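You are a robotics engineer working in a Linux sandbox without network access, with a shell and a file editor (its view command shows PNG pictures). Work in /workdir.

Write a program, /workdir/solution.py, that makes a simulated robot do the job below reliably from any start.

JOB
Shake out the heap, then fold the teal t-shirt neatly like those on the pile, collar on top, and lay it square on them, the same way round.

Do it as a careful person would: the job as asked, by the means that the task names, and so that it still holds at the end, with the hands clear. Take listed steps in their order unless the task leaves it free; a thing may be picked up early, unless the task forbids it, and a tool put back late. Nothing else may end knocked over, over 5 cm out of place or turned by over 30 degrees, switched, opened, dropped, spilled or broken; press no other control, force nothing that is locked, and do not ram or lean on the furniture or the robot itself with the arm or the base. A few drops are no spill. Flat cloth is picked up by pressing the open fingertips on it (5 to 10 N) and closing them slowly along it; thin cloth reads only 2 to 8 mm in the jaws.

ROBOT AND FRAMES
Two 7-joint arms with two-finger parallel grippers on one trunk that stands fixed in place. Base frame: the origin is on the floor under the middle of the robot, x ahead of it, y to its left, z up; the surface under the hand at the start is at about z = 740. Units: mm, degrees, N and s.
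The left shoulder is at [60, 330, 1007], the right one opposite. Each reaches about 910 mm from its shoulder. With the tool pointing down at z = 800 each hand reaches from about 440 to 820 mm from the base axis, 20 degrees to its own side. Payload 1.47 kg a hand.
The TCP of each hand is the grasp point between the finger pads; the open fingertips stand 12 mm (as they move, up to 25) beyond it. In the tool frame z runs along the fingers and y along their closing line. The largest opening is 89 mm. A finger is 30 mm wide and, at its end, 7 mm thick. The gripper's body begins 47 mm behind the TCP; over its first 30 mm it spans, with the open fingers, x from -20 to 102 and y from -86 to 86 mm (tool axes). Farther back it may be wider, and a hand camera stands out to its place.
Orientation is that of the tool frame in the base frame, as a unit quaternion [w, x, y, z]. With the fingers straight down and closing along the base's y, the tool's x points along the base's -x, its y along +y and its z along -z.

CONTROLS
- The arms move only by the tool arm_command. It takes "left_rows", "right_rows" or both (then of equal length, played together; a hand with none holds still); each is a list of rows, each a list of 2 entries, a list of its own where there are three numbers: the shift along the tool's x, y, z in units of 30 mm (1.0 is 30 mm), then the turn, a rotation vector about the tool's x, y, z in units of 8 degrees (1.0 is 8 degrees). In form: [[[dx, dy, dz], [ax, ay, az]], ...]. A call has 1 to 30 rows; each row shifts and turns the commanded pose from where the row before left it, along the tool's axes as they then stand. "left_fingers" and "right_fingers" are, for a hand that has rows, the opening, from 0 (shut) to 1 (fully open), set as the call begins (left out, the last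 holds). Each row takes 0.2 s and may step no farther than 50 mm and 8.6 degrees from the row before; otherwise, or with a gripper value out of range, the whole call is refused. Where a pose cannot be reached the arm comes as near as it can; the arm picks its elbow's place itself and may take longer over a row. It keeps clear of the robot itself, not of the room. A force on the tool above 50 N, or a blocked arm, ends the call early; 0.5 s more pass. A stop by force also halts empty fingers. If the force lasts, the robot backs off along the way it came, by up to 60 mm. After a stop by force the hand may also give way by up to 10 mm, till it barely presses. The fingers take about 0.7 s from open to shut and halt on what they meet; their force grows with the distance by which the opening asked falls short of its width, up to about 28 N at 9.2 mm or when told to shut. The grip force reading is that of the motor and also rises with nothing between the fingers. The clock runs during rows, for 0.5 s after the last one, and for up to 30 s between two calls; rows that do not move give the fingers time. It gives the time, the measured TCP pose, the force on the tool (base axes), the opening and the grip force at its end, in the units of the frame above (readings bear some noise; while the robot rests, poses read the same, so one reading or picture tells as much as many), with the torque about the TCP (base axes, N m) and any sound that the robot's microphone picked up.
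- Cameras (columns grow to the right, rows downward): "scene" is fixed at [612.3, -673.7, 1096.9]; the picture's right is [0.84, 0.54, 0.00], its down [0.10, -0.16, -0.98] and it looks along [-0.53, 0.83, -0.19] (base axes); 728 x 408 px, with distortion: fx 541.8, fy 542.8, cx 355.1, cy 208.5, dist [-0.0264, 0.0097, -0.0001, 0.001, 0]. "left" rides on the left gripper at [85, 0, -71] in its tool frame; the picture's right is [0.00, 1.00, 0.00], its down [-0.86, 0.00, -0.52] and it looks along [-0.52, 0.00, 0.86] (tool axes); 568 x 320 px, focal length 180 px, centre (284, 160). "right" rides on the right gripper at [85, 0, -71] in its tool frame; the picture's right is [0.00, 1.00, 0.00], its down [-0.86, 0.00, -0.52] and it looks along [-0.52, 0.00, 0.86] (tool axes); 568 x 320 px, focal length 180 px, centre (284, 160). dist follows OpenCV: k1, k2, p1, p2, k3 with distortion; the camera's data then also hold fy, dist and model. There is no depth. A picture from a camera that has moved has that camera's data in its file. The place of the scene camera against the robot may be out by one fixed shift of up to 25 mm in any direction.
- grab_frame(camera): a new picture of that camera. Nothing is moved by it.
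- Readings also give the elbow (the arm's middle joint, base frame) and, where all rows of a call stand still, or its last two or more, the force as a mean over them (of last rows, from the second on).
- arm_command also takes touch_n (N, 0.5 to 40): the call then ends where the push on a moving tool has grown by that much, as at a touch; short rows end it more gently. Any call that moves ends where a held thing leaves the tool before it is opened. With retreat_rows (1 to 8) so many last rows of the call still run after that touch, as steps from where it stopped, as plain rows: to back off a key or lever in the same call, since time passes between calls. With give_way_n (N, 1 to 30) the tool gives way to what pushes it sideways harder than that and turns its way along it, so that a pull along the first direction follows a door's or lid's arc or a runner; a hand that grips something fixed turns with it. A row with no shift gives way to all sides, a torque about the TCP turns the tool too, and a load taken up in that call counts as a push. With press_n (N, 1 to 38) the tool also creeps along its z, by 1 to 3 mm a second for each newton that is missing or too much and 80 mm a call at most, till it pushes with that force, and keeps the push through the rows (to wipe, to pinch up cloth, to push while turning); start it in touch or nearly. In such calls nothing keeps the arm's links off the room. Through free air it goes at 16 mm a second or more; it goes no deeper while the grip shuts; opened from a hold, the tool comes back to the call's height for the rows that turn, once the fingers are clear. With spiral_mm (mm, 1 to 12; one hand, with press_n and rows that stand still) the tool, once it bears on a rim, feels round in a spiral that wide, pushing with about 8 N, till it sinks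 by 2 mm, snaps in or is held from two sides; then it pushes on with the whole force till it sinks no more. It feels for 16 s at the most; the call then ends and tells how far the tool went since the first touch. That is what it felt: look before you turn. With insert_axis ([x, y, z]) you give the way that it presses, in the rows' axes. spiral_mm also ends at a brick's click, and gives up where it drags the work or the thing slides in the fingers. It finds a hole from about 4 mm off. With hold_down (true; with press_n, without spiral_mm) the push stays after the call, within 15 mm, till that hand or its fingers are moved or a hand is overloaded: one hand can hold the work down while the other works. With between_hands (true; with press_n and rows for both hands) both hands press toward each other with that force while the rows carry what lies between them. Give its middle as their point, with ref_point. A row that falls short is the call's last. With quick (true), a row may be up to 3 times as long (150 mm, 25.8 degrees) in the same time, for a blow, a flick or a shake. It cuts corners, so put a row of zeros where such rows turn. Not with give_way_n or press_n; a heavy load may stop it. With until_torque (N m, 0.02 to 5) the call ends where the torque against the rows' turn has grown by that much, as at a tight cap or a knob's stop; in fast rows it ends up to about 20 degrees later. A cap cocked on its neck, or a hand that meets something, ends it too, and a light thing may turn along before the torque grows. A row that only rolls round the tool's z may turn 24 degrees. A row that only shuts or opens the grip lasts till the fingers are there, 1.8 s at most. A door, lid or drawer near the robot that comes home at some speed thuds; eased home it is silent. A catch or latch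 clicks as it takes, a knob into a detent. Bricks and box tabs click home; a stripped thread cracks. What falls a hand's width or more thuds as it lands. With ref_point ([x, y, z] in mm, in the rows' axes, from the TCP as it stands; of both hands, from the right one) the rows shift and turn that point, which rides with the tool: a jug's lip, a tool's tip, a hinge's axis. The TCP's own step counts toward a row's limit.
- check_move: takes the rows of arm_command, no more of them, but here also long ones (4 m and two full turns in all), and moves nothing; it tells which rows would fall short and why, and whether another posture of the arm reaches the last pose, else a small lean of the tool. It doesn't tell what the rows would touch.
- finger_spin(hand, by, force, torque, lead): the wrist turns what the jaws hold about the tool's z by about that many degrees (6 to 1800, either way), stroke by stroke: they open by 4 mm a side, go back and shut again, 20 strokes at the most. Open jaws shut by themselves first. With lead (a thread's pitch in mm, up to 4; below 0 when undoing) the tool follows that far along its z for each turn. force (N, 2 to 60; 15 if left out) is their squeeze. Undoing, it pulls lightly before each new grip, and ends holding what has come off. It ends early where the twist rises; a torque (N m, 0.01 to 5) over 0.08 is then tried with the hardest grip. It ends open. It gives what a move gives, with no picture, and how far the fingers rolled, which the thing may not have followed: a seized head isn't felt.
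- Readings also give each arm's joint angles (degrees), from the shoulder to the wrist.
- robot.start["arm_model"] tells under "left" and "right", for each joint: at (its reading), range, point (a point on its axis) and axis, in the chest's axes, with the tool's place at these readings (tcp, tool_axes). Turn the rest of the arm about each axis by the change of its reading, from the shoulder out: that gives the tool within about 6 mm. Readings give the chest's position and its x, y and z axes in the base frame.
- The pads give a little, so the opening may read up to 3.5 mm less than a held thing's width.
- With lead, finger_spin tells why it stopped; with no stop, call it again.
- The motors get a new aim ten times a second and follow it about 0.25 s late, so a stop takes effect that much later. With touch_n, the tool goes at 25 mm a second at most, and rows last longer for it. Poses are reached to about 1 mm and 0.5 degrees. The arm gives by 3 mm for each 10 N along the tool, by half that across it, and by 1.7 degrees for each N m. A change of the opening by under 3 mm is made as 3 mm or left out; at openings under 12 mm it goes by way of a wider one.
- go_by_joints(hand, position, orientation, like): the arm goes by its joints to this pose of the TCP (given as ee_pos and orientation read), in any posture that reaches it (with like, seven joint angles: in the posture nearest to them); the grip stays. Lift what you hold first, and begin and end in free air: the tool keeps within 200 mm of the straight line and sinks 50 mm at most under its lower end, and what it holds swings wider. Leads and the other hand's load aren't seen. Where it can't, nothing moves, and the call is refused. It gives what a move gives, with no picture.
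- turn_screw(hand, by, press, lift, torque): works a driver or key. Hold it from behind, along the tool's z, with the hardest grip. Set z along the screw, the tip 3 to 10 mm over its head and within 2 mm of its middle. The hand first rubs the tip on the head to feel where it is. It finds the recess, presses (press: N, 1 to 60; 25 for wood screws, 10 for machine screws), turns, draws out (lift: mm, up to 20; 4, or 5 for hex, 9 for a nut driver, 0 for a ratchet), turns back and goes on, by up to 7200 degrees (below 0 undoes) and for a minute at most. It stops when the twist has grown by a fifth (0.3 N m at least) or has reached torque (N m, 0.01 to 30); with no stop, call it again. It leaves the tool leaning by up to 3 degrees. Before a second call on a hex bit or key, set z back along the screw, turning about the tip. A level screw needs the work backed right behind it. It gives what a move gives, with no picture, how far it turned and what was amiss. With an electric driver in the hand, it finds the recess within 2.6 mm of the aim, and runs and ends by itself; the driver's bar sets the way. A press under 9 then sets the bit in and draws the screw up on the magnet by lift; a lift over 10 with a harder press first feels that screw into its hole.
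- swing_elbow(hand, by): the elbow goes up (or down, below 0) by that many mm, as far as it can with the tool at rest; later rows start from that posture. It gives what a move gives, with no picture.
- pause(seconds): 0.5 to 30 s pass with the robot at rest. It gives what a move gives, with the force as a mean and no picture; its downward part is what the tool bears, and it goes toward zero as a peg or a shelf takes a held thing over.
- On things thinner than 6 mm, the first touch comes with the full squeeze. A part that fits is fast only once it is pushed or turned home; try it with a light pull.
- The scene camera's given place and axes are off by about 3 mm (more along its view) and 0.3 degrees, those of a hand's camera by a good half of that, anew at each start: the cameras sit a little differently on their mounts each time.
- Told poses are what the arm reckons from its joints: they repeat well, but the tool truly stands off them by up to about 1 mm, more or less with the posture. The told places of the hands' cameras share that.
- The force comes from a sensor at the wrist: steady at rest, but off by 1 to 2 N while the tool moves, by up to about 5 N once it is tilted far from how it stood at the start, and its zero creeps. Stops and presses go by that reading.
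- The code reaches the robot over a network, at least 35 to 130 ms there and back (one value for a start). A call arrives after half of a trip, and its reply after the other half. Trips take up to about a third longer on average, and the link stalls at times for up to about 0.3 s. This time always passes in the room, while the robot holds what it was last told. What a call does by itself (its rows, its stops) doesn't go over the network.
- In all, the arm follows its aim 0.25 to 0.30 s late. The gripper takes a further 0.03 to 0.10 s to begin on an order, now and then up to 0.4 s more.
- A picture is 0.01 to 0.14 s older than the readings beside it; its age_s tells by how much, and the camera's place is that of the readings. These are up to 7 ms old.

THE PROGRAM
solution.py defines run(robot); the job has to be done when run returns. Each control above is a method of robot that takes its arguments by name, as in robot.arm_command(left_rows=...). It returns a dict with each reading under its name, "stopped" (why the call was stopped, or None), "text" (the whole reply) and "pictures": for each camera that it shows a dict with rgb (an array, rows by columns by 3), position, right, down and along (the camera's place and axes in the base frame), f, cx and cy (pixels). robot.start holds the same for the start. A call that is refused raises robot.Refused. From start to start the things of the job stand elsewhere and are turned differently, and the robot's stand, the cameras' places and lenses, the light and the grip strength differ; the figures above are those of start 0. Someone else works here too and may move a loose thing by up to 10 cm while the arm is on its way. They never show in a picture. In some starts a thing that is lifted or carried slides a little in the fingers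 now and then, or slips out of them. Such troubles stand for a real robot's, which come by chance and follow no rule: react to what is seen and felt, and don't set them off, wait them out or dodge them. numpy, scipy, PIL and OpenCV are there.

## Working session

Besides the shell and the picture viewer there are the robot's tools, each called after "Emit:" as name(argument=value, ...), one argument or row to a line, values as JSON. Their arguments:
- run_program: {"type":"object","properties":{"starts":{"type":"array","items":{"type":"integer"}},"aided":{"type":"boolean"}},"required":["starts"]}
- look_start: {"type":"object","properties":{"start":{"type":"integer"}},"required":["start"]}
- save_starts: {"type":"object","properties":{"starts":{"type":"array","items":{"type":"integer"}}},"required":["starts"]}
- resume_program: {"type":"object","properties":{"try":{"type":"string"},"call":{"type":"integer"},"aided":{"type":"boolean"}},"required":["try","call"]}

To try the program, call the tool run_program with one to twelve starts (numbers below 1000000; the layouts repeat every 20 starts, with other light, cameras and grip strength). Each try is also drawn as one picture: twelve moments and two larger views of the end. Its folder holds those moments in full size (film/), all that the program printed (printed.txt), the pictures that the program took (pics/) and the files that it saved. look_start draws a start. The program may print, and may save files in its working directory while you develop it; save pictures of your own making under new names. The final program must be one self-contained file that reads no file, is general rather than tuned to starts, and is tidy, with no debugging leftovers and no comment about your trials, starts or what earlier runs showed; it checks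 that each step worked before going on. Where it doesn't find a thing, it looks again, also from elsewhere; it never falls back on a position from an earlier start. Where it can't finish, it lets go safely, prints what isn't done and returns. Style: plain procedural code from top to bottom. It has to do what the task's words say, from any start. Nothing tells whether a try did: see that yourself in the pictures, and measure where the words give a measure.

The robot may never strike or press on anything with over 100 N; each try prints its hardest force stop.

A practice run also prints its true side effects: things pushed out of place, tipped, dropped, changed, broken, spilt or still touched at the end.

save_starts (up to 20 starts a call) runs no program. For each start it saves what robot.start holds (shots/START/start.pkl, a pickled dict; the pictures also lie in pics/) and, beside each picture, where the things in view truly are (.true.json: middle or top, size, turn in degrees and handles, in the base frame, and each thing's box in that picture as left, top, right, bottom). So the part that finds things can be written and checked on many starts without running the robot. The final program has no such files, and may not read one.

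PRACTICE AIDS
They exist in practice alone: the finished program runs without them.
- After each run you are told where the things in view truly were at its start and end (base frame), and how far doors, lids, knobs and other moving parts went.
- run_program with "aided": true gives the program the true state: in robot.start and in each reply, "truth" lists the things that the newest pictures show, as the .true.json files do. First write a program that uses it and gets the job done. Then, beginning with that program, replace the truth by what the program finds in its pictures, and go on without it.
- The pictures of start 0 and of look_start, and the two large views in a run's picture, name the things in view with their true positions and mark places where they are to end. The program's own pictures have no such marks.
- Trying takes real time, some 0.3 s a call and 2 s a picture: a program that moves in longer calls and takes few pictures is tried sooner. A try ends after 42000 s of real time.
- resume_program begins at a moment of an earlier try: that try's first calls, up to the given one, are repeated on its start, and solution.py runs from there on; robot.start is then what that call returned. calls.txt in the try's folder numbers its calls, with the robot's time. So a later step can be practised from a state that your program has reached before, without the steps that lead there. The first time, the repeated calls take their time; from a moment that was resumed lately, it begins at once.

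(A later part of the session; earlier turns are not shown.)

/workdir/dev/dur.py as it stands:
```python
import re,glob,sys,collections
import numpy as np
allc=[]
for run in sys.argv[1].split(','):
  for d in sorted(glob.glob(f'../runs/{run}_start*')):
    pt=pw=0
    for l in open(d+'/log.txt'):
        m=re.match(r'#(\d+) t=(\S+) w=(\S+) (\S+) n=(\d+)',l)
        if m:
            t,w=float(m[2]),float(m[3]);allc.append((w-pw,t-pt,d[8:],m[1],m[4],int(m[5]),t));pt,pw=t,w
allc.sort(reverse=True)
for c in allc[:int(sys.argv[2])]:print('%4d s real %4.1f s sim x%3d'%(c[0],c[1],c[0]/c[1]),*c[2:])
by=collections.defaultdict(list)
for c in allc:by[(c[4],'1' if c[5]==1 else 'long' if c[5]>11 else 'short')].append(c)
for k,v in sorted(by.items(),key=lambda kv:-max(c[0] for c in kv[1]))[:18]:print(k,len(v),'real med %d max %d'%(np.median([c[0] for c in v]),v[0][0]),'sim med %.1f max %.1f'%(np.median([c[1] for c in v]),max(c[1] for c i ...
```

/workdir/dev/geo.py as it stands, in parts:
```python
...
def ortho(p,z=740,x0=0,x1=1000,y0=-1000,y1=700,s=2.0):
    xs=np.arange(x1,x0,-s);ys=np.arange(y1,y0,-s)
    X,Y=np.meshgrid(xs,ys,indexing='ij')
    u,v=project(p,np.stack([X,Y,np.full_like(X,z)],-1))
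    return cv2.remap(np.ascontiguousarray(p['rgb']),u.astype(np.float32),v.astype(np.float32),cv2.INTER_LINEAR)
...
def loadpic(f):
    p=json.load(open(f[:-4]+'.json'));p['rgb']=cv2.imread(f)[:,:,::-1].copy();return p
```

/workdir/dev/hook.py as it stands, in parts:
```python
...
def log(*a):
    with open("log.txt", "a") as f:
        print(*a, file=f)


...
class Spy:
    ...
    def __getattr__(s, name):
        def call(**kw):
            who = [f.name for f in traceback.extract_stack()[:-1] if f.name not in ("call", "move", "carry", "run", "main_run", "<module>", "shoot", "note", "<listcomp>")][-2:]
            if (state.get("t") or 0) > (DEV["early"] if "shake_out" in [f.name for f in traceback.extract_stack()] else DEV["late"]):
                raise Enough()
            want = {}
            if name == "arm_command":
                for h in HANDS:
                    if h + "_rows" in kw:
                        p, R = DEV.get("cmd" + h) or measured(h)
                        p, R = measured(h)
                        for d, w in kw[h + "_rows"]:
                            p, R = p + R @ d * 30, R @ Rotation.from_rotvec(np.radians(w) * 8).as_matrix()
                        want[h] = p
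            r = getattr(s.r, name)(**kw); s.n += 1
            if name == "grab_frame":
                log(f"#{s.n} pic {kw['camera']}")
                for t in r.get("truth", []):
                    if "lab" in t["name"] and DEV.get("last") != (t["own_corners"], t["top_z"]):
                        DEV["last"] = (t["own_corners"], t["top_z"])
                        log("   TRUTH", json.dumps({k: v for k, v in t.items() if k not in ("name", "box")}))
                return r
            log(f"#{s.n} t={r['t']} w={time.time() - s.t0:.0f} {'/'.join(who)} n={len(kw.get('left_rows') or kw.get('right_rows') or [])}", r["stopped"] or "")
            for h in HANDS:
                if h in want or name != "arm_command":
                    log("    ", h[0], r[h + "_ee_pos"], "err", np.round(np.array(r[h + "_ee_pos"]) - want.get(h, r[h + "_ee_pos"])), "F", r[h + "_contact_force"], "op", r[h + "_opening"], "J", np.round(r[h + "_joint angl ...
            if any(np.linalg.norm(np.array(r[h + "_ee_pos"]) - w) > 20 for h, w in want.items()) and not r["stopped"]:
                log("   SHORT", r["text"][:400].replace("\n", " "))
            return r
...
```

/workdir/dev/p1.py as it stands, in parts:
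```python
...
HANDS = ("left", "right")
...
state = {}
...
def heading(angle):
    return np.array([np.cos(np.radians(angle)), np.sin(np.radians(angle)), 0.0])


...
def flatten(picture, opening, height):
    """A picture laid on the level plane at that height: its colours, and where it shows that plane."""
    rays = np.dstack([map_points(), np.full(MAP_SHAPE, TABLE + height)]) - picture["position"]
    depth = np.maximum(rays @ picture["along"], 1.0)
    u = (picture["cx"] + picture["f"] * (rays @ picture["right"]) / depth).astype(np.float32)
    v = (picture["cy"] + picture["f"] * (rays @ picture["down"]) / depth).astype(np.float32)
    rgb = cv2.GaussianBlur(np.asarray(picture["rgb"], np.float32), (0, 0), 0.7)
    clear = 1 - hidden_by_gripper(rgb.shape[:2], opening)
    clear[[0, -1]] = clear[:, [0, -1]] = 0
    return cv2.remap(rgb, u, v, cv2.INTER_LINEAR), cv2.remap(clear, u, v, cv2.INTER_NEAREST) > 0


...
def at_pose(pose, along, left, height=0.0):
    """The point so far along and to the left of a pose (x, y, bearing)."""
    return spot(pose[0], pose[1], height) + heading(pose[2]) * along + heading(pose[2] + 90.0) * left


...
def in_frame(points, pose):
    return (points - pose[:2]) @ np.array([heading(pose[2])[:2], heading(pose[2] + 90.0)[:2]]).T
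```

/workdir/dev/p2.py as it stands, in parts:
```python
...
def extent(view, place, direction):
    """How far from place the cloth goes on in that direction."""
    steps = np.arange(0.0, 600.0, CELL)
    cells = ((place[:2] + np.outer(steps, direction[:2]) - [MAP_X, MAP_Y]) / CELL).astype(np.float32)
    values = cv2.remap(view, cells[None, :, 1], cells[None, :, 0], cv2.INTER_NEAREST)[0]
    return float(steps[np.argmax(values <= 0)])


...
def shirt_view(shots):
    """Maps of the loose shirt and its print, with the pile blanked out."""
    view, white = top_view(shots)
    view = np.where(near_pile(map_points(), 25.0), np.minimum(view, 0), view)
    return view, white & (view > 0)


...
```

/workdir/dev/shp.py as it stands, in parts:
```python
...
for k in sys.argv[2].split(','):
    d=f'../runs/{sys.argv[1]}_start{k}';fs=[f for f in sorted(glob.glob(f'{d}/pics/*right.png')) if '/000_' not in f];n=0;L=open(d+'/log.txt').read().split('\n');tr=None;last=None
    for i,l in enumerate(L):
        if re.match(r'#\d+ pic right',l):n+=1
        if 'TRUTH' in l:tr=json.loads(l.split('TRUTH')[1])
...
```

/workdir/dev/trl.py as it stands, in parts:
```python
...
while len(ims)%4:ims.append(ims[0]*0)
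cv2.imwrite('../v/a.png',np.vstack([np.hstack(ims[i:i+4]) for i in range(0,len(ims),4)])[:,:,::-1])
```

Emit:
run_program(
  starts=[25,26,29,33,34,35,36,32,21,24,20,30],
  aided=true,
)

```text
start 25: the program ran to its end; ended at 300 s after 154 calls; force stops 0; side effects: lab tee is still touched; picture: runs/017_start25/film.png
truly, at the start (base frame, mm): teal lab t-shirt middle [334.0, -112.0, 784.0], its own corners (two of the hem, then the upper outer ends) [[427.0, -104.0, 744.0], [323.0, -131.0, 742.0], [414.0, 13.0, 752.0], [402.0, -172.0, 741.0]], the middle of its top edge [224.0, -81.0, 745.0], 12% lying open; folded teal t-shirt middle [535.0, 242.0, 769.0], turned -105.0 degrees; folded teal t-shirt middle [550.0, 248.0, 749.0], turned -108.0 degrees
truly, at the end (base frame, mm): teal lab t-shirt middle [380.0, -147.0, 756.0], its own corners (two of the hem, then the upper outer ends) [[242.0, -582.0, 778.0], [605.0, -344.0, 742.0], [476.0, 162.0, 785.0], [589.0, -195.0, 742.0]], the middle of its top edge [400.0, 122.0, 769.0], 54% lying open; folded teal t-shirt middle [535.0, 242.0, 769.0], turned -105.0 degrees; folded teal t-shirt middle [550.0, 248.0, 749.0], turned -108.0 degrees
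Starting over: some of the shirt juts out
time cap

start 26: the program ran to its end; ended at 300 s after 151 calls; force stops 0; side effects: none; picture: runs/017_start26/film.png
truly, at the start (base frame, mm): teal lab t-shirt middle [334.0, -112.0, 784.0], its own corners (two of the hem, then the upper outer ends) [[427.0, -104.0, 744.0], [323.0, -131.0, 742.0], [414.0, 13.0, 752.0], [402.0, -172.0, 741.0]], the middle of its top edge [224.0, -81.0, 745.0], 12% lying open; folded teal t-shirt middle [508.0, 212.0, 769.0], turned -100.0 degrees; folded teal t-shirt middle [524.0, 213.0, 749.0], turned -102.0 degrees
truly, at the end (base frame, mm): teal lab t-shirt middle [432.0, -334.0, 760.0], its own corners (two of the hem, then the upper outer ends) [[377.0, -404.0, 788.0], [485.0, -146.0, 744.0], [386.0, -322.0, 741.0], [420.0, -367.0, 753.0]], the middle of its top edge [407.0, -250.0, 753.0], 24% lying open; draining stand middle [440.0, -910.0, 754.0], turned -90.0 degrees; peg block middle [285.0, -910.0, 750.0], turned -90.0 degrees
Starting over: forced at done
Starting over: the shirt is not held by an end
time cap

start 29: the program ran to its end; ended at 302 s after 158 calls; force stops 0; side effects: none; picture: runs/017_start29/film.png
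truly, at the start (base frame, mm): teal lab t-shirt middle [333.0, -112.0, 784.0], its own corners (two of the hem, then the upper outer ends) [[427.0, -104.0, 744.0], [323.0, -131.0, 742.0], [414.0, 13.0, 752.0], [402.0, -172.0, 741.0]], the middle of its top edge [224.0, -81.0, 745.0], 12% lying open; folded teal t-shirt middle [429.0, 264.0, 769.0], turned -101.0 degrees; folded teal t-shirt middle [444.0, 266.0, 749.0], turned -104.0 degrees
truly, at the end (base frame, mm): teal lab t-shirt middle [404.0, -205.0, 748.0], its own corners (two of the hem, then the upper outer ends) [[253.0, -594.0, 745.0], [532.0, -317.0, 753.0], [329.0, 139.0, 770.0], [676.0, -355.0, 741.0]], the middle of its top edge [561.0, 2.0, 742.0], 61% lying open
Starting over: forced at done
time cap

start 33: the program ran to its end; ended at 301 s after 154 calls; force stops 0; side effects: none; picture: runs/017_start33/film.png
truly, at the start (base frame, mm): teal lab t-shirt middle [317.0, -67.0, 784.0], its own corners (two of the hem, then the upper outer ends) [[223.0, -75.0, 744.0], [327.0, -49.0, 742.0], [237.0, -193.0, 752.0], [248.0, -8.0, 741.0]], the middle of its top edge [426.0, -99.0, 745.0], 12% lying open; folded teal t-shirt middle [433.0, 231.0, 769.0], turned -103.0 degrees; folded teal t-shirt middle [448.0, 235.0, 749.0], turned -106.0 degrees
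truly, at the end (base frame, mm): teal lab t-shirt middle [351.0, -233.0, 748.0], its own corners (two of the hem, then the upper outer ends) [[558.0, -172.0, 749.0], [356.0, 144.0, 790.0], [638.0, -127.0, 744.0], [217.0, -597.0, 748.0]], the middle of its top edge [440.0, -453.0, 742.0], 54% lying open
Starting over: forced at done
time cap

start 34: the program ran to its end; ended at 331 s after 164 calls; force stops 0; side effects: lab tee is still touched; picture: runs/017_start34/film.png
truly, at the start (base frame, mm): teal lab t-shirt middle [333.0, -112.0, 784.0], its own corners (two of the hem, then the upper outer ends) [[427.0, -104.0, 744.0], [323.0, -131.0, 742.0], [414.0, 13.0, 752.0], [402.0, -172.0, 741.0]], the middle of its top edge [224.0, -81.0, 745.0], 12% lying open; folded teal t-shirt middle [525.0, 243.0, 769.0], turned -92.0 degrees; folded teal t-shirt middle [542.0, 243.0, 749.0], turned -95.0 degrees
truly, at the end (base frame, mm): teal lab t-shirt middle [490.0, -324.0, 749.0], its own corners (two of the hem, then the upper outer ends) [[301.0, -94.0, 742.0], [298.0, -510.0, 742.0], [582.0, -506.0, 741.0], [583.0, -155.0, 741.0]], the middle of its top edge [767.0, -339.0, 742.0], 62% lying open; folded teal t-shirt middle [525.0, 243.0, 769.0], turned -92.0 degrees; folded teal t-shirt middle [542.0, 243.0, 749.0], turned -95.0 degrees; draining stand middle [440.0, -910.0, 754.0], turned -90.0 degrees; peg block middle [285.0, -910.0, 750.0], turned -90.0 degrees
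Starting over: forced at sleeves
time cap

start 35: the program ran to its end; ended at 314 s after 174 calls; force stops 0; side effects: none; picture: runs/017_start35/film.png
truly, at the start (base frame, mm): teal lab t-shirt middle [317.0, -67.0, 784.0], its own corners (two of the hem, then the upper outer ends) [[223.0, -75.0, 744.0], [327.0, -49.0, 742.0], [237.0, -193.0, 752.0], [248.0, -8.0, 741.0]], the middle of its top edge [426.0, -99.0, 745.0], 12% lying open; folded teal t-shirt middle [521.0, 278.0, 769.0], turned -88.0 degrees; folded teal t-shirt middle [538.0, 284.0, 749.0], turned -91.0 degrees
truly, at the end (base frame, mm): teal lab t-shirt middle [513.0, -337.0, 751.0], its own corners (two of the hem, then the upper outer ends) [[254.0, -167.0, 743.0], [247.0, -564.0, 742.0], [742.0, -476.0, 741.0], [592.0, -167.0, 741.0]], the middle of its top edge [649.0, -330.0, 742.0], 57% lying open
Starting over: the first fold is crooked
Starting over: the left sleeve is caught between the layers
Starting over: the shirt does not lie flat
time cap

start 36: the simulator could not run this start; take another

start 32: the program ran to its end; ended at 332 s after 167 calls; force stops 0; side effects: lab tee is still touched; picture: runs/017_start32/film.png
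truly, at the start (base frame, mm): teal lab t-shirt middle [333.0, -112.0, 784.0], its own corners (two of the hem, then the upper outer ends) [[427.0, -104.0, 744.0], [323.0, -131.0, 742.0], [414.0, 13.0, 752.0], [402.0, -172.0, 741.0]], the middle of its top edge [224.0, -81.0, 745.0], 12% lying open; folded teal t-shirt middle [482.0, 281.0, 769.0], turned -87.0 degrees; folded teal t-shirt middle [498.0, 288.0, 749.0], turned -90.0 degrees
truly, at the end (base frame, mm): teal lab t-shirt middle [450.0, -206.0, 1106.0], its own corners (two of the hem, then the upper outer ends) [[584.0, -187.0, 1164.0], [578.0, -166.0, 938.0], [520.0, -219.0, 811.0], [502.0, -181.0, 1071.0]], the middle of its top edge [628.0, -199.0, 1172.0], 9% lying open
Starting over: forced at done
time cap

start 21: the program ran to its end; ended at 331 s after 179 calls; force stops 0; side effects: lab tee is still touched; picture: runs/017_start21/film.png
truly, at the start (base frame, mm): teal lab t-shirt middle [334.0, -112.0, 784.0], its own corners (two of the hem, then the upper outer ends) [[427.0, -104.0, 744.0], [323.0, -131.0, 742.0], [414.0, 13.0, 752.0], [402.0, -172.0, 741.0]], the middle of its top edge [224.0, -81.0, 745.0], 12% lying open; folded teal t-shirt middle [486.0, 238.0, 769.0], turned -90.0 degrees; folded teal t-shirt middle [503.0, 241.0, 749.0], turned -93.0 degrees
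truly, at the end (base frame, mm): teal lab t-shirt middle [502.0, -323.0, 973.0], its own corners (two of the hem, then the upper outer ends) [[443.0, -165.0, 840.0], [493.0, -570.0, 951.0], [534.0, -559.0, 807.0], [477.0, -81.0, 914.0]], the middle of its top edge [507.0, -254.0, 765.0], 12% lying open
Starting over: forced at sleeves
Starting over: the left sleeve is caught between the layers
time cap

start 24: the program ran to its end; ended at 301 s after 147 calls; force stops 0; side effects: lab tee is still touched; picture: runs/017_start24/film.png
truly, at the start (base frame, mm): teal lab t-shirt middle [333.0, -112.0, 784.0], its own corners (two of the hem, then the upper outer ends) [[427.0, -104.0, 744.0], [323.0, -131.0, 742.0], [414.0, 13.0, 752.0], [402.0, -172.0, 741.0]], the middle of its top edge [224.0, -81.0, 745.0], 12% lying open; folded teal t-shirt middle [553.0, 220.0, 769.0], turned -87.0 degrees; folded teal t-shirt middle [568.0, 227.0, 749.0], turned -90.0 degrees
truly, at the end (base frame, mm): teal lab t-shirt middle [567.0, -147.0, 1179.0], its own corners (two of the hem, then the upper outer ends) [[603.0, -342.0, 912.0], [566.0, -591.0, 1316.0], [533.0, -155.0, 1013.0], [613.0, 113.0, 1056.0]], the middle of its top edge [556.0, 146.0, 1238.0], 14% lying open
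Starting over: forced at done
time cap

start 20: the simulator could not run this start; take another

start 30: the program ran to its end; ended at 301 s after 166 calls; force stops 0; side effects: none; picture: runs/017_start30/film.png
truly, at the start (base frame, mm): teal lab t-shirt middle [334.0, -112.0, 784.0], its own corners (two of the hem, then the upper outer ends) [[427.0, -104.0, 744.0], [323.0, -131.0, 742.0], [414.0, 13.0, 752.0], [402.0, -172.0, 741.0]], the middle of its top edge [224.0, -81.0, 745.0], 12% lying open; folded teal t-shirt middle [552.0, 216.0, 769.0], turned -80.0 degrees; folded teal t-shirt middle [566.0, 231.0, 749.0], turned -83.0 degrees
truly, at the end (base frame, mm): teal lab t-shirt middle [359.0, -234.0, 747.0], its own corners (two of the hem, then the upper outer ends) [[337.0, 172.0, 745.0], [540.0, -155.0, 756.0], [241.0, -542.0, 770.0], [638.0, -156.0, 742.0]], the middle of its top edge [425.0, -449.0, 742.0], 52% lying open; folded teal t-shirt middle [552.0, 216.0, 769.0], turned -80.0 degrees; folded teal t-shirt middle [566.0, 231.0, 749.0], turned -83.0 degrees
Starting over: forced at sleeves
time cap
```

```bash
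cd /workdir/dev; cat > brief.py <<'E'
import sys,re,glob
for d in sorted(glob.glob(f'../runs/{sys.argv[1]}_start*')):
    o=[];last=''
    for l in open(d+'/log.txt'):
        if re.match(r'#\d+ t=',l):last=l.strip()
        if l.startswith('vary'):o.append(l.strip()[5:])
        m=re.match(r'NOTE (\S+) (\w+) ?(.*)',l)
        if not m:continue
        t,k,r=m.groups();n=re.findall(r'-?\d+\.?\d*',r)
        if k=='span' and float(n[0])>550:o.append('sp'+n[0][:3])
        if k=='collar':o.append(f'@{float(t):.0f} '+('none' if not n else f'c({float(n[3]):.0f},{float(n[4]):.0f},{float(n[5]):.0f}){n[6]}'))
        if k=='flat':o.append('FLAT')
        if k=='sleeves':o.append('slv'+'/'.join(x[:3] for x in n))
        if k=='halved':o.append(f'HALF L{float(n[3]):.0f} s{float(n[4]):.0f}')
        if k=='far':o.append(f'far{float(n[0]):.0f}')
        if k=='print':o.append('PRINT '+','.join(f'{float(x):.0f}' for x in n))
        if k=='done':o.append(f'DONE@{t}')
        if k=='setback':o.append('!!'+r[:34])
    print(d[8:].split('start')[1],' '.join(o),'|',last[:70])
E
python brief.py 017; python dur.py 017 8 | head -8
```

```text
20 10 ('done',) (0.0, 20.0) 0.6 sp756 @61 c(476,-488,-54)0.89 FLAT | #49 t=101.0 w=4290 fold_across/pinch n=3
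21 8 ('sleeves',) (22.0, 15.0) 1.5 sp760 @58 c(486,-479,-53)0.85 FLAT @118 c(655,-341,1)0.93 slv297/288 !!forced at sleeves sp730 @174 c(429,-480,-63)0.88 FLAT @234 c(672,-260,13)0.79 slv246/315 !!the left sleeve is caught between  sp725 @289 c(443,-475,-63)0.86 FLAT | #179 t=331.3 w=11995 fold_across/tauten n=3
24 9 ('done',) (25.0, 0.0) 0.1 sp769 @61 c(485,-461,-53)0.93 FLAT @130 c(647,-334,2)0.94 slv288/282 HALF L369 s-2 far-90 PRINT 8,-1,1 DONE@172.7 !!forced at done sp741 @265 none sp732 | #147 t=301.2 w=11917 lay_diagonal/tauten n=10 stopped in row 7 (left h
25 0 ('done',) (22.0, 15.0) 0.1 sp762 @59 c(479,-484,-53)0.89 FLAT @122 c(648,-338,1)0.94 slv309/285 HALF L373 s1 far-128 PRINT 13,18,5 !!some of the shirt juts out sp679 @253 none sp737 | #154 t=300.2 w=12351 shake_out/lay_diagonal n=8
26 1 ('done',) (25.0, 0.0) 0.6 sp768 @60 c(479,-485,-52)0.88 FLAT @124 c(647,-338,1)0.92 slv315/291 HALF L369 s-2 far-91 PRINT 3,-4,2 DONE@165.0 !!forced at done sp661 @259 none !!the shirt is not held by an end | #151 t=300.4 w=11905 find_shirt/survey n=3
29 2 ('done',) (0.0, 20.0) 1.5 sp761 @62 c(486,-477,-53)0.9 FLAT @120 c(644,-345,-1)0.91 slv306/306 HALF L374 s1 far-100 PRINT 4,8,-1 DONE@161.1 !!forced at done sp711 @249 none sp773 | #158 t=302.0 w=11501 survey/go_to_lookout n=0
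30 11 ('sleeves',) (0.0, 0.0) 1.5 sp732 @55 c(435,-293,-22)0.45 sp764 @103 c(478,-485,-55)0.81 FLAT @158 c(633,-337,-1)0.95 slv279/279 !!forced at sleeves sp714 @207 c(447,-451,-57)0.41 sp731 @254 c(433,-478,-57)0.64 sp744 | #166 t=300.6 w=10630 survey/set_fingers n=4
32 7 ('done',) (0.0, 0.0) 0.6 sp757 @60 c(539,-418,-44)0.93 FLAT @122 c(646,-333,1)0.88 slv303/294 HALF L371 s-1 far-94 PRINT 6,1,0 DONE@165.4 !!forced at done sp766 @255 c(492,-480,-56)0.93 FLAT @322 c(649,-336,-0)0.93 slv297/315 HALF L372 s-0 far-97 | #167 t=332.0 w=12767 _run_code/fold_sides_onto_pile n=8
33 3 ('done',) (0.0, 0.0) 0.1 sp756 @62 c(475,-462,-53)0.9 FLAT @124 c(642,-335,-0)0.94 slv297/309 HALF L366 s1 far-85 PRINT 8,4,0 DONE@162.2 !!forced at done sp721 @252 none sp743 | #154 t=301.1 w=11710 survey/go_to_lookout n=0
34 4 ('sleeves',) (22.0, 15.0) 0.6 sp756 @58 c(481,-471,-54)0.88 FLAT @118 c(643,-340,0)0.94 slv309/288 !!forced at sleeves sp697 @178 none sp750 @234 none sp759 @284 c(535,-453,-49)0.92 FLAT | #164 t=331.0 w=12299 pinch/set_fingers n=4
35 5 ('done',) (25.0, 0.0) 1.5 sp736 @57 c(465,-421,-49)0.86 FLAT @116 c(664,-280,11)0.9 slv282/315 HALF L387 s-11 !!the first fold is crooked sp755 @172 c(463,-490,-60)0.89 FLAT @227 c(679,-264,15)0.86 slv243/300 !!the left sleeve is caught between  sp761 @282 c(428,-491,-61)0.91 FLAT !!the shirt does not lie flat | #174 t=313.5 w=11618 release/set_fingers n=4
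36 6 ('done',) (0.0, 20.0) 0.1 sp766 @64 c(476,-487,-54)0.87 | #33 t=68.8 w=2789 lay_flat/pinch n=3
 530 s real  6.2 s sim x 85 017_start32 34 pinch/set_fingers 4 70.2
 476 s real  6.2 s sim x 76 017_start34 148 pinch/set_fingers 4 295.0
 446 s real  6.2 s sim x 71 017_start32 120 pinch/set_fingers 4 231.3
 431 s real  6.2 s sim x 69 017_start24 50 pinch/set_fingers 4 108.5
 419 s real  6.2 s sim x 67 017_start26 120 pinch/set_fingers 4 238.0
 403 s real  6.1 s sim x 66 017_start20 34 pinch/set_fingers 4 71.3
 397 s real  3.6 s sim x110 017_start20 35 _run_code/lay_flat 10 74.9
 394 s real  6.1 s sim x 64 017_start32 135 pinch/set_fingers 4 265.2
```

```bash
cd /workdir/dev; python fin.py 017 25,26,29,33,32,24,20,36
```

```text
(no output)
```

View /workdir/v/a.png

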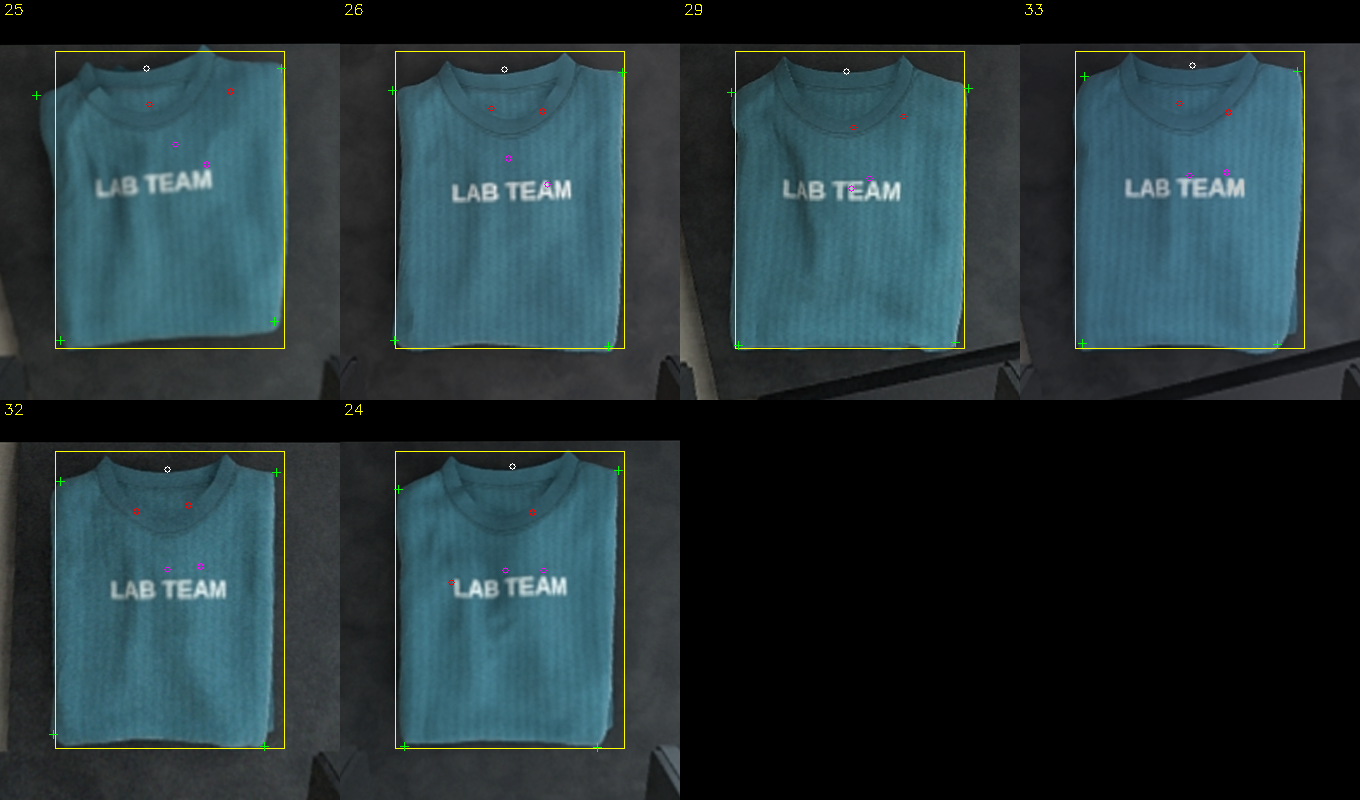

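```bash
cd /workdir/dev; python - <<'E'
import re,glob,collections
import numpy as np
by=collections.defaultdict(list)
for d in sorted(glob.glob('../runs/017_start*')):
    calls=[]
    for l in open(d+'/log.txt'):
        if l.startswith('vary'):rub=l.split()[-1]
        m=re.match(r'#(\d+) t=(\S+) w=(\S+) (\S+) n=(\d+)',l)
        if m:calls.append([float(m[2]),m[4],float(m[3]),[]])
        m=re.search(r'F \[(.*?)\] op (\S+)',l)
        if m:calls[-1][3].append(float(m[2]))
    for a,b in zip(calls,calls[1:]):
        if 'set_fingers' in b[1]:by[b[1].split('/')[0],len(b[3])].append((round(b[0]-a[0],1),b[2]-a[2],rub))
for k,v in by.items():
    print(k,sorted(collections.Counter(x[0] for x in v).items()))
    print('    long by rub',collections.Counter(x[2] for x in v if x[0]>5),'of',collections.Counter(x[2] for x in v),'real',sorted(int(x[1]) for x in v if x[0]>5))
E
tail -4 ../runs/017_start20/log.txt | cut -c1-150; tail -3 ../runs/017_start36/log.txt | cut -c1-150; nproc; uptime
```

```text
('pinch', 1) [(1.3, 2), (1.4, 16), (1.5, 6), (1.6, 4), (1.7, 1), (1.8, 2), (1.9, 1), (2.2, 3), (2.3, 1), (2.4, 2), (2.6, 11), (2.7, 2), (2.8, 5), (2.9, 1), (3.0, 4), (3.1, 1), (3.2, 1), (6.2, 9), (6.3, 2)]
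    long by rub Counter({'0.6': 6, '0.1': 5}) of Counter({'1.5': 29, '0.1': 24, '0.6': 21}) real [269, 287, 295, 298, 303, 305, 322, 324, 355, 419, 446]
('release', 2) [(1.3, 2), (1.4, 8), (1.5, 3), (1.6, 7), (1.7, 2), (1.8, 2), (1.9, 2), (2.0, 1), (2.1, 5), (2.2, 9), (2.3, 5), (2.4, 17), (2.5, 4), (2.6, 3), (2.8, 3), (2.9, 1)]
    long by rub Counter() of Counter({'1.5': 35, '0.6': 22, '0.1': 17}) real []
('survey', 2) [(1.3, 3), (1.4, 18), (1.5, 3), (1.6, 1), (1.7, 2), (1.8, 8), (1.9, 2), (2.0, 14), (2.1, 3), (2.2, 7), (2.3, 2), (2.5, 1), (2.6, 5), (2.8, 2), (2.9, 2)]
    long by rub Counter() of Counter({'1.5': 34, '0.6': 22, '0.1': 17}) real []
('pinch', 2) [(1.4, 5), (1.5, 2), (1.6, 3), (1.7, 3), (1.8, 2), (1.9, 1), (2.5, 1), (2.6, 4), (2.8, 4), (2.9, 1), (3.0, 1), (6.1, 3), (6.2, 9)]
    long by rub Counter({'0.6': 9, '0.1': 3}) of Counter({'1.5': 16, '0.6': 14, '0.1': 9}) real [176, 222, 311, 336, 340, 375, 381, 394, 403, 431, 476, 530]
('release', 1) [(1.5, 2), (1.6, 1), (1.7, 3), (1.8, 2), (1.9, 1), (2.0, 1), (2.1, 3), (2.5, 2)]
    long by rub Counter() of Counter({'0.1': 7, '0.6': 6, '1.5': 2}) real []
     r [429.1, -507.3, 786.9] err [ 2. -0.  0.] F [-0.2, 0.3, -0.4] op 40.3 J [-22, 8, -3, 142, 1, 30, 64] ey -368
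#49 t=101.0 w=4290 fold_across/pinch n=3 
     l [435.1, -107.9, 766.7] err [ 0. -1.  2.] F [-0.1, 0.1, 3.0] op 40.3 J [38, 36, 12, 102, -11, 43, -35] ey 188
     r [428.2, -507.5, 766.4] err [ 1. -0.  2.] F [-0.6, 0.6, 3.7] op 40.3 J [-22, 11, -3, 142, 2, 27, 64] ey -374
#33 t=68.8 w=2789 lay_flat/pinch n=3 
     l [573.3, -305.8, 770.2] err [0. 0. 1.] F [0.9, 0.3, 2.1] op 40.3 J [45, 71, 12, 52, -15, 28, 3] ey 116
     r [286.4, -540.5, 767.5] err [ 1. -1.  3.] F [-0.7, 0.3, 6.4] op 40.8 J [-22, -4, -22, 162, -4, 22, 14] ey -359
2
 16:26:19 up 17:27,  0 users,  load average: 0.01, 0.03, 0.00
```

```bash
cd /workdir/dev; cat > seq.py <<'E'
"""seq.py run starts [max]: diagonal, flat and halved states in a row"""
from geo import *
import re,json,sys,glob
rows=[];s=2.7;N=int(sys.argv[3]) if len(sys.argv)>3 else 6
for k in sys.argv[2].split(','):
    d=f'../runs/{sys.argv[1]}_start{k}';fs={c:[f for f in sorted(glob.glob(f'{d}/pics/*{c}.png')) if '/000_' not in f] for c in('left','right')};n={'left':0,'right':0};tr=None;ims=[]
    L=open(d+'/log.txt').read().split('\n');px=lambda p:(int((0-p[1])/s),int((830-p[0])/s))
    for i,l in enumerate(L):
        for c in n:
            if re.match(r'#\d+ pic '+c,l):n[c]+=1
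        if 'TRUTH' in l:tr=json.loads(l.split('TRUTH')[1])
        m=re.match(r'NOTE (\S+) (collar|flat)',l)
        if m:
            c='left' if m[2]=='flat' else 'right'
            im=np.clip(ortho(loadpic(fs[c][n[c]-1]),744,150,830,-660,0,s)*1.35,0,255).astype(np.uint8);cv2.putText(im,f'{k} {m[1]}',(3,14),0,.5,(255,255,0),1);ims.append(im)
            if tr:
                for p,c in zip(tr['own_corners']+[tr['neck']],[(255,0,0),(255,128,0),(255,0,255),(128,128,255),(255,255,255)]):cv2.circle(im,px(p),3,c,1)
        if ims and re.search(r'(take_end|lay_flat|fold_across|onto_pile)/pinch',l):
            for j in (1,2):
                if L[i+j].startswith('  '):
                    p=eval(L[i+j].split('[')[1].split(']')[0])
                    if p[2]<776:cv2.drawMarker(ims[-1],px(p),(0,255,0),0,9,1)
    rows.append(np.hstack((ims+[ims[0]*0]*N)[:N]))
cv2.imwrite('../v/a.png',np.vstack(rows)[:,:,::-1])
E
python seq.py 017 35,21,30,34
```

```text
(no output)
```

View /workdir/v/a.png

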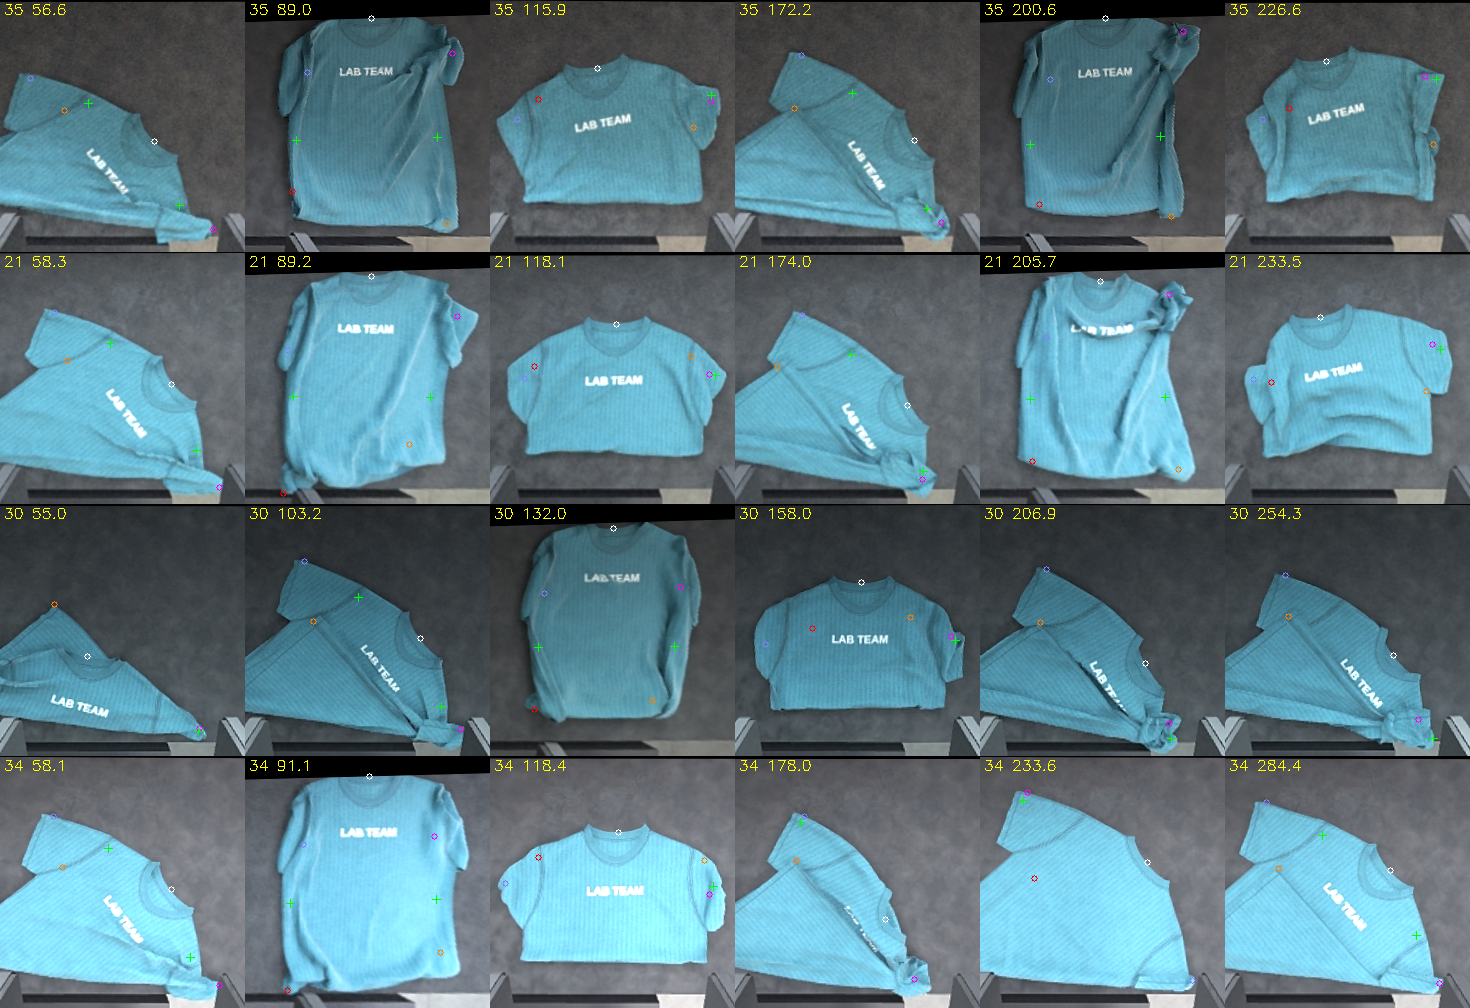

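```bash
cd /workdir/dev; cat > zr.py <<'E'
from geo import *
import re,json,sys,glob
exec(open('p1.py').read());exec(open('p2.py').read());note=lambda *a:None
ims=[];s=0.95
for run in sys.argv[1].split(','):
  for d in sorted(glob.glob(f'../runs/{run}_start*')):
    fs=[f for f in sorted(glob.glob(f'{d}/pics/*right.png')) if '/000_' not in f];n=0;L=open(d+'/log.txt').read().split('\n');last=None
    for i,l in enumerate(L):
        if re.match(r'#\d+ pic right',l):n+=1
        if re.match(r'NOTE \S+ collar \[',l):c=np.array([float(x) for x in re.findall(r'-?\d+\.?\d*',l.split('[')[2].split(']')[0])])
        if 'lay_flat/pinch n=3' in l and n!=last and L[i+2].startswith('  '):
            last=n;p=loadpic(fs[n-1]);q=np.array(eval(L[i+2].split('[')[1].split(']')[0]))
            sk=[x for x in L[i:i+140] if re.match(r'NOTE \S+ collar \[',x)];sk=sk[0].split('[')[2].split(']')[0].split()[-1] if sk else '?'
            if sk=='?':continue
            a,b=np.mgrid[0:190,0:170];P=at_pose(c,0,0,6)+(10-a*s)[...,None]*heading(c[2])+(-120-b*s)[...,None]*heading(c[2]+90)
            r=P-p['position'];dd=r@np.array(p['along']);im=cv2.remap(p['rgb'],(p['cx']+p['f']*(r@np.array(p['right']))/dd).astype(np.float32),(p['cy']+p['f']*(r@np.array(p['down']))/dd).astype(np.float32),cv2.INTER_CUBIC)
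            m=np.median(im[100:150,10:60,1]);im=np.clip((im-0.45*m)*(130/(0.55*m)),0,255).astype(np.uint8)
            x,y=in_frame(q[:2],c);cv2.rectangle(im,(int((-120-y-24)/s),int((10-x-15)/s)),(int((-120-y+24)/s),int((10-x+15)/s)),(255,255,0),1)
            cv2.putText(im,f'{run[1:]}-{d.split("start")[1]} {sk}',(3,14),0,.5,(255,80,80) if abs(float(sk))>6 else (255,255,0),1);ims.append(im)
while len(ims)%9:ims.append(ims[0]*0)
cv2.imwrite('../v/a.png',np.vstack([np.hstack(ims[i:i+9]) for i in range(0,len(ims),9)])[:,:,::-1])
E
python zr.py 013,015,017
```

```text
(no output)
```

View /workdir/v/a.png

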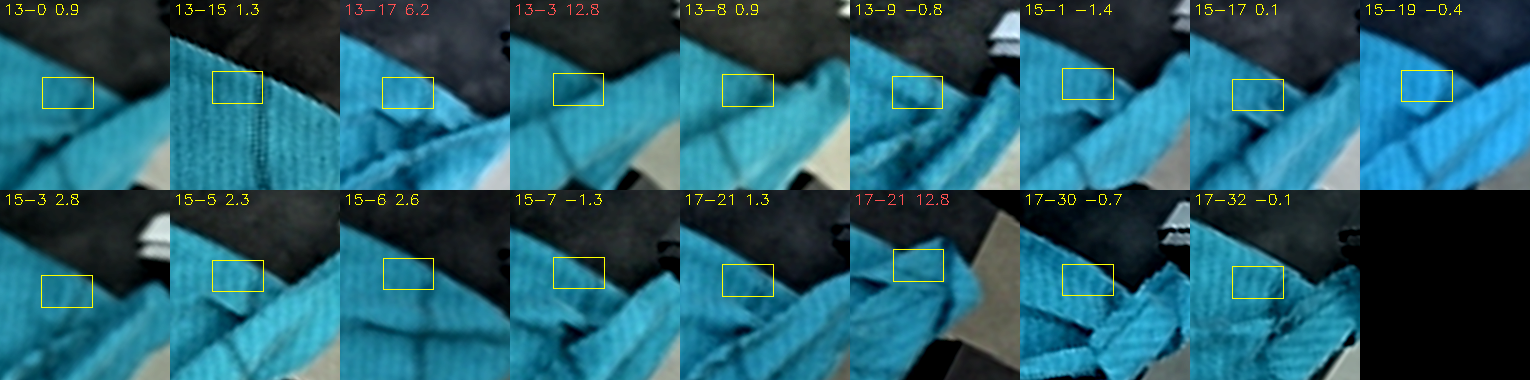

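```bash
cd /workdir/dev; cat > notch.py <<'E'
from geo import *
import re,json,sys,glob
exec(open('p1.py').read());exec(open('p2.py').read());note=lambda *a:None
def free_shoulder(view,collar,side):
    forward=heading(collar[2]);widths=np.arange(120.0,281.0,4.0)
    edge=np.array([extent(view,at_pose(collar,-130.0,side*w),forward) for w in widths])+0.42*widths
    off=np.abs(edge-np.median(edge[:10]))>11.0
    return widths[np.argmax(off)] if off.any() else widths[-1],np.median(edge[:10])
for run in sys.argv[1].split(','):
  for d in sorted(glob.glob(f'../runs/{run}_start*')):
    fs={c:[f for f in sorted(glob.glob(f'{d}/pics/*{c}.png')) if '/000_' not in f] for c in HANDS};n={'left':0,'right':0};L=open(d+'/log.txt').read().split('\n');o=[]
    for i,l in enumerate(L):
        for c in n:
            if re.match(r'#\d+ pic '+c,l):n[c]+=1
        if re.match(r'NOTE \S+ pile \[',l):state['pile']=np.array([float(x) for x in re.findall(r'-?\d+\.?\d*',l.split('[')[1].split(']')[0])])
        if re.match(r'NOTE \S+ collar \[',l):
            c=np.array([float(x) for x in re.findall(r'-?\d+\.?\d*',l.split('[')[2].split(']')[0])]);m=float(l.split()[-1])
            if c[0]>600 and abs(c[2])<20:o.append(f'-> {c[2]:.0f}'+('BAD' if abs(c[2])>8 else ''));continue
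            shots=[]
            for h in HANDS:
                p=loadpic(fs[h][n[h]-1]);shots.append(({k:(np.array(v) if k in('position','right','down','along') else v) for k,v in p.items()},89.0))
            v,w=shirt_view(shots)
            o.append(f'| m{m} R{free_shoulder(v,c,-1)[0]:.0f} L{free_shoulder(v,c,1)[0]:.0f}')
    print(d[8:].replace('_start','-'),*o)
E
python notch.py 013,015,017
```

```text
013-0 | m0.89 R216 L280 -> 1
013-12 | m0.92 R272 L276 -> 4
013-13 | m0.37 R280 L120
013-14 | m0.86 R252 L280 -> 4
013-15 | m0.92 R280 L280 -> 1
013-16 | m0.84 R228 L264 -> 2
013-17 | m0.89 R204 L264 -> 6
013-18 | m0.87 R200 L280 -> 2
013-2 | m0.91 R280 L268 -> 1
013-3 | m0.82 R236 L280 -> 13BAD
013-8 | m0.93 R244 L280 -> 1
013-9 | m0.84 R216 L280 -> -1
015-1 | m0.8 R224 L280 -> -1
015-10 | m0.9 R276 L268
015-11 | m0.85 R248 L280 | m0.83 R280 L120 | m0.94 R220 L232
015-13 | m0.34 R280 L120 | m0.93 R208 L280
015-17 | m0.9 R212 L276 -> 0
015-19 | m0.83 R252 L280 -> -0 | m0.83 R196 L268
015-3 | m0.92 R200 L280 -> 3
015-4 | m0.92 R228 L276
015-5 | m0.83 R228 L280 -> 2
015-6 | m0.82 R268 L272 -> 3
015-7 | m0.85 R216 L272 -> -1 | m0.77 R176 L232
015-9 | m0.81 R216 L268 -> 0 | m0.79 R204 L272
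017-20 | m0.89 R216 L280
017-21 | m0.85 R196 L280 -> 1 | m0.88 R192 L260 -> 13BAD | m0.86 R124 L240
017-24 | m0.93 R232 L268 -> 2
017-25 | m0.89 R204 L280 -> 1
017-26 | m0.88 R216 L280 -> 1
017-29 | m0.9 R228 L276 -> -1
017-30 | m0.45 R240 L120 | m0.81 R204 L268 -> -1 | m0.41 R184 L280 | m0.64 R164 L272
017-32 | m0.93 R272 L280 -> 1 | m0.93 R260 L256 -> -0
017-33 | m0.9 R216 L276 -> -0
017-34 | m0.88 R224 L260 -> 0 | m0.92 R280 L264
017-35 | m0.86 R208 L280 -> 11BAD | m0.89 R196 L256 -> 15BAD | m0.91 R180 L276
017-36 | m0.87 R244 L272
```

```bash
cd /workdir/dev; python - <<'E'
s=open('notch.py').read()
a=s.index('    edge=np.array');b=s.index('for run in')
s=s[:a]+'''    edge=np.array([extent(view,at_pose(collar,-130.0,side*w),forward) for w in widths])
    rise=edge-np.minimum.accumulate(edge)>5.0
    i=np.argmax(rise) if rise.any() else len(edge)-1
    j=np.argmin(edge[:i+1])
    return widths[j],edge[j],edge[16]
'''+s[b:]
s=s.replace("o.append(f'| m{m} R{free_shoulder(v,c,-1)[0]:.0f} L{free_shoulder(v,c,1)[0]:.0f}')","o.append('| R %.0f %.0f %.0f'%free_shoulder(v,c,-1))")
open('notch.py','w').write(s)
E
python notch.py 013,015,017 | paste - - | cut -c1-200; sed -i "s/'lay_flat\/pinch n=3' in l/re.search('lay_flat.pinch n=[23]',l)/" zr.py; python zr.py 017
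```

```text
013-0 | R 236 45 78 -> 1	013-12 | R 272 0 81 -> 4
013-13 | R 276 45 78	013-14 | R 224 54 84 -> 4
013-15 | R 276 33 81 -> 1	013-16 | R 276 39 84 -> 2
013-17 | R 236 30 78 -> 6	013-18 | R 232 39 81 -> 2
013-2 | R 280 39 81 -> 1	013-3 | R 208 66 81 -> 13BAD
013-8 | R 216 60 78 -> 1	013-9 | R 232 48 81 -> -1
015-1 | R 224 57 84 -> -1	015-10 | R 280 27 75
015-11 | R 256 39 84 | R 280 33 81 | R 204 63 75	015-13 | R 276 39 78 | R 192 72 78
015-17 | R 228 51 78 -> 0	015-19 | R 228 60 84 -> -0 | R 168 81 84
015-3 | R 152 87 69 -> 3	015-4 | R 240 42 78
015-5 | R 228 54 84 -> 2	015-6 | R 280 27 87 -> 3
015-7 | R 224 48 87 -> -1 | R 208 39 63	015-9 | R 232 48 84 -> 0 | R 204 0 87
017-20 | R 144 93 81	017-21 | R 228 45 81 -> 1 | R 160 81 87 -> 13BAD | R 164 75 81
017-24 | R 236 45 81 -> 2	017-25 | R 152 93 84 -> 1
017-26 | R 144 93 84 -> 1	017-29 | R 204 63 81 -> -1
017-30 | R 280 51 81 | R 216 48 81 -> -1 | R 168 72 87 | R 152 93 102	017-32 | R 272 33 78 -> 1 | R 228 51 78 -> -0
017-33 | R 224 42 81 -> -0	017-34 | R 228 51 78 -> 0 | R 212 69 81
017-35 | R 216 54 75 -> 11BAD | R 180 78 81 -> 15BAD | R 200 0 69	017-36 | R 252 36 87
```

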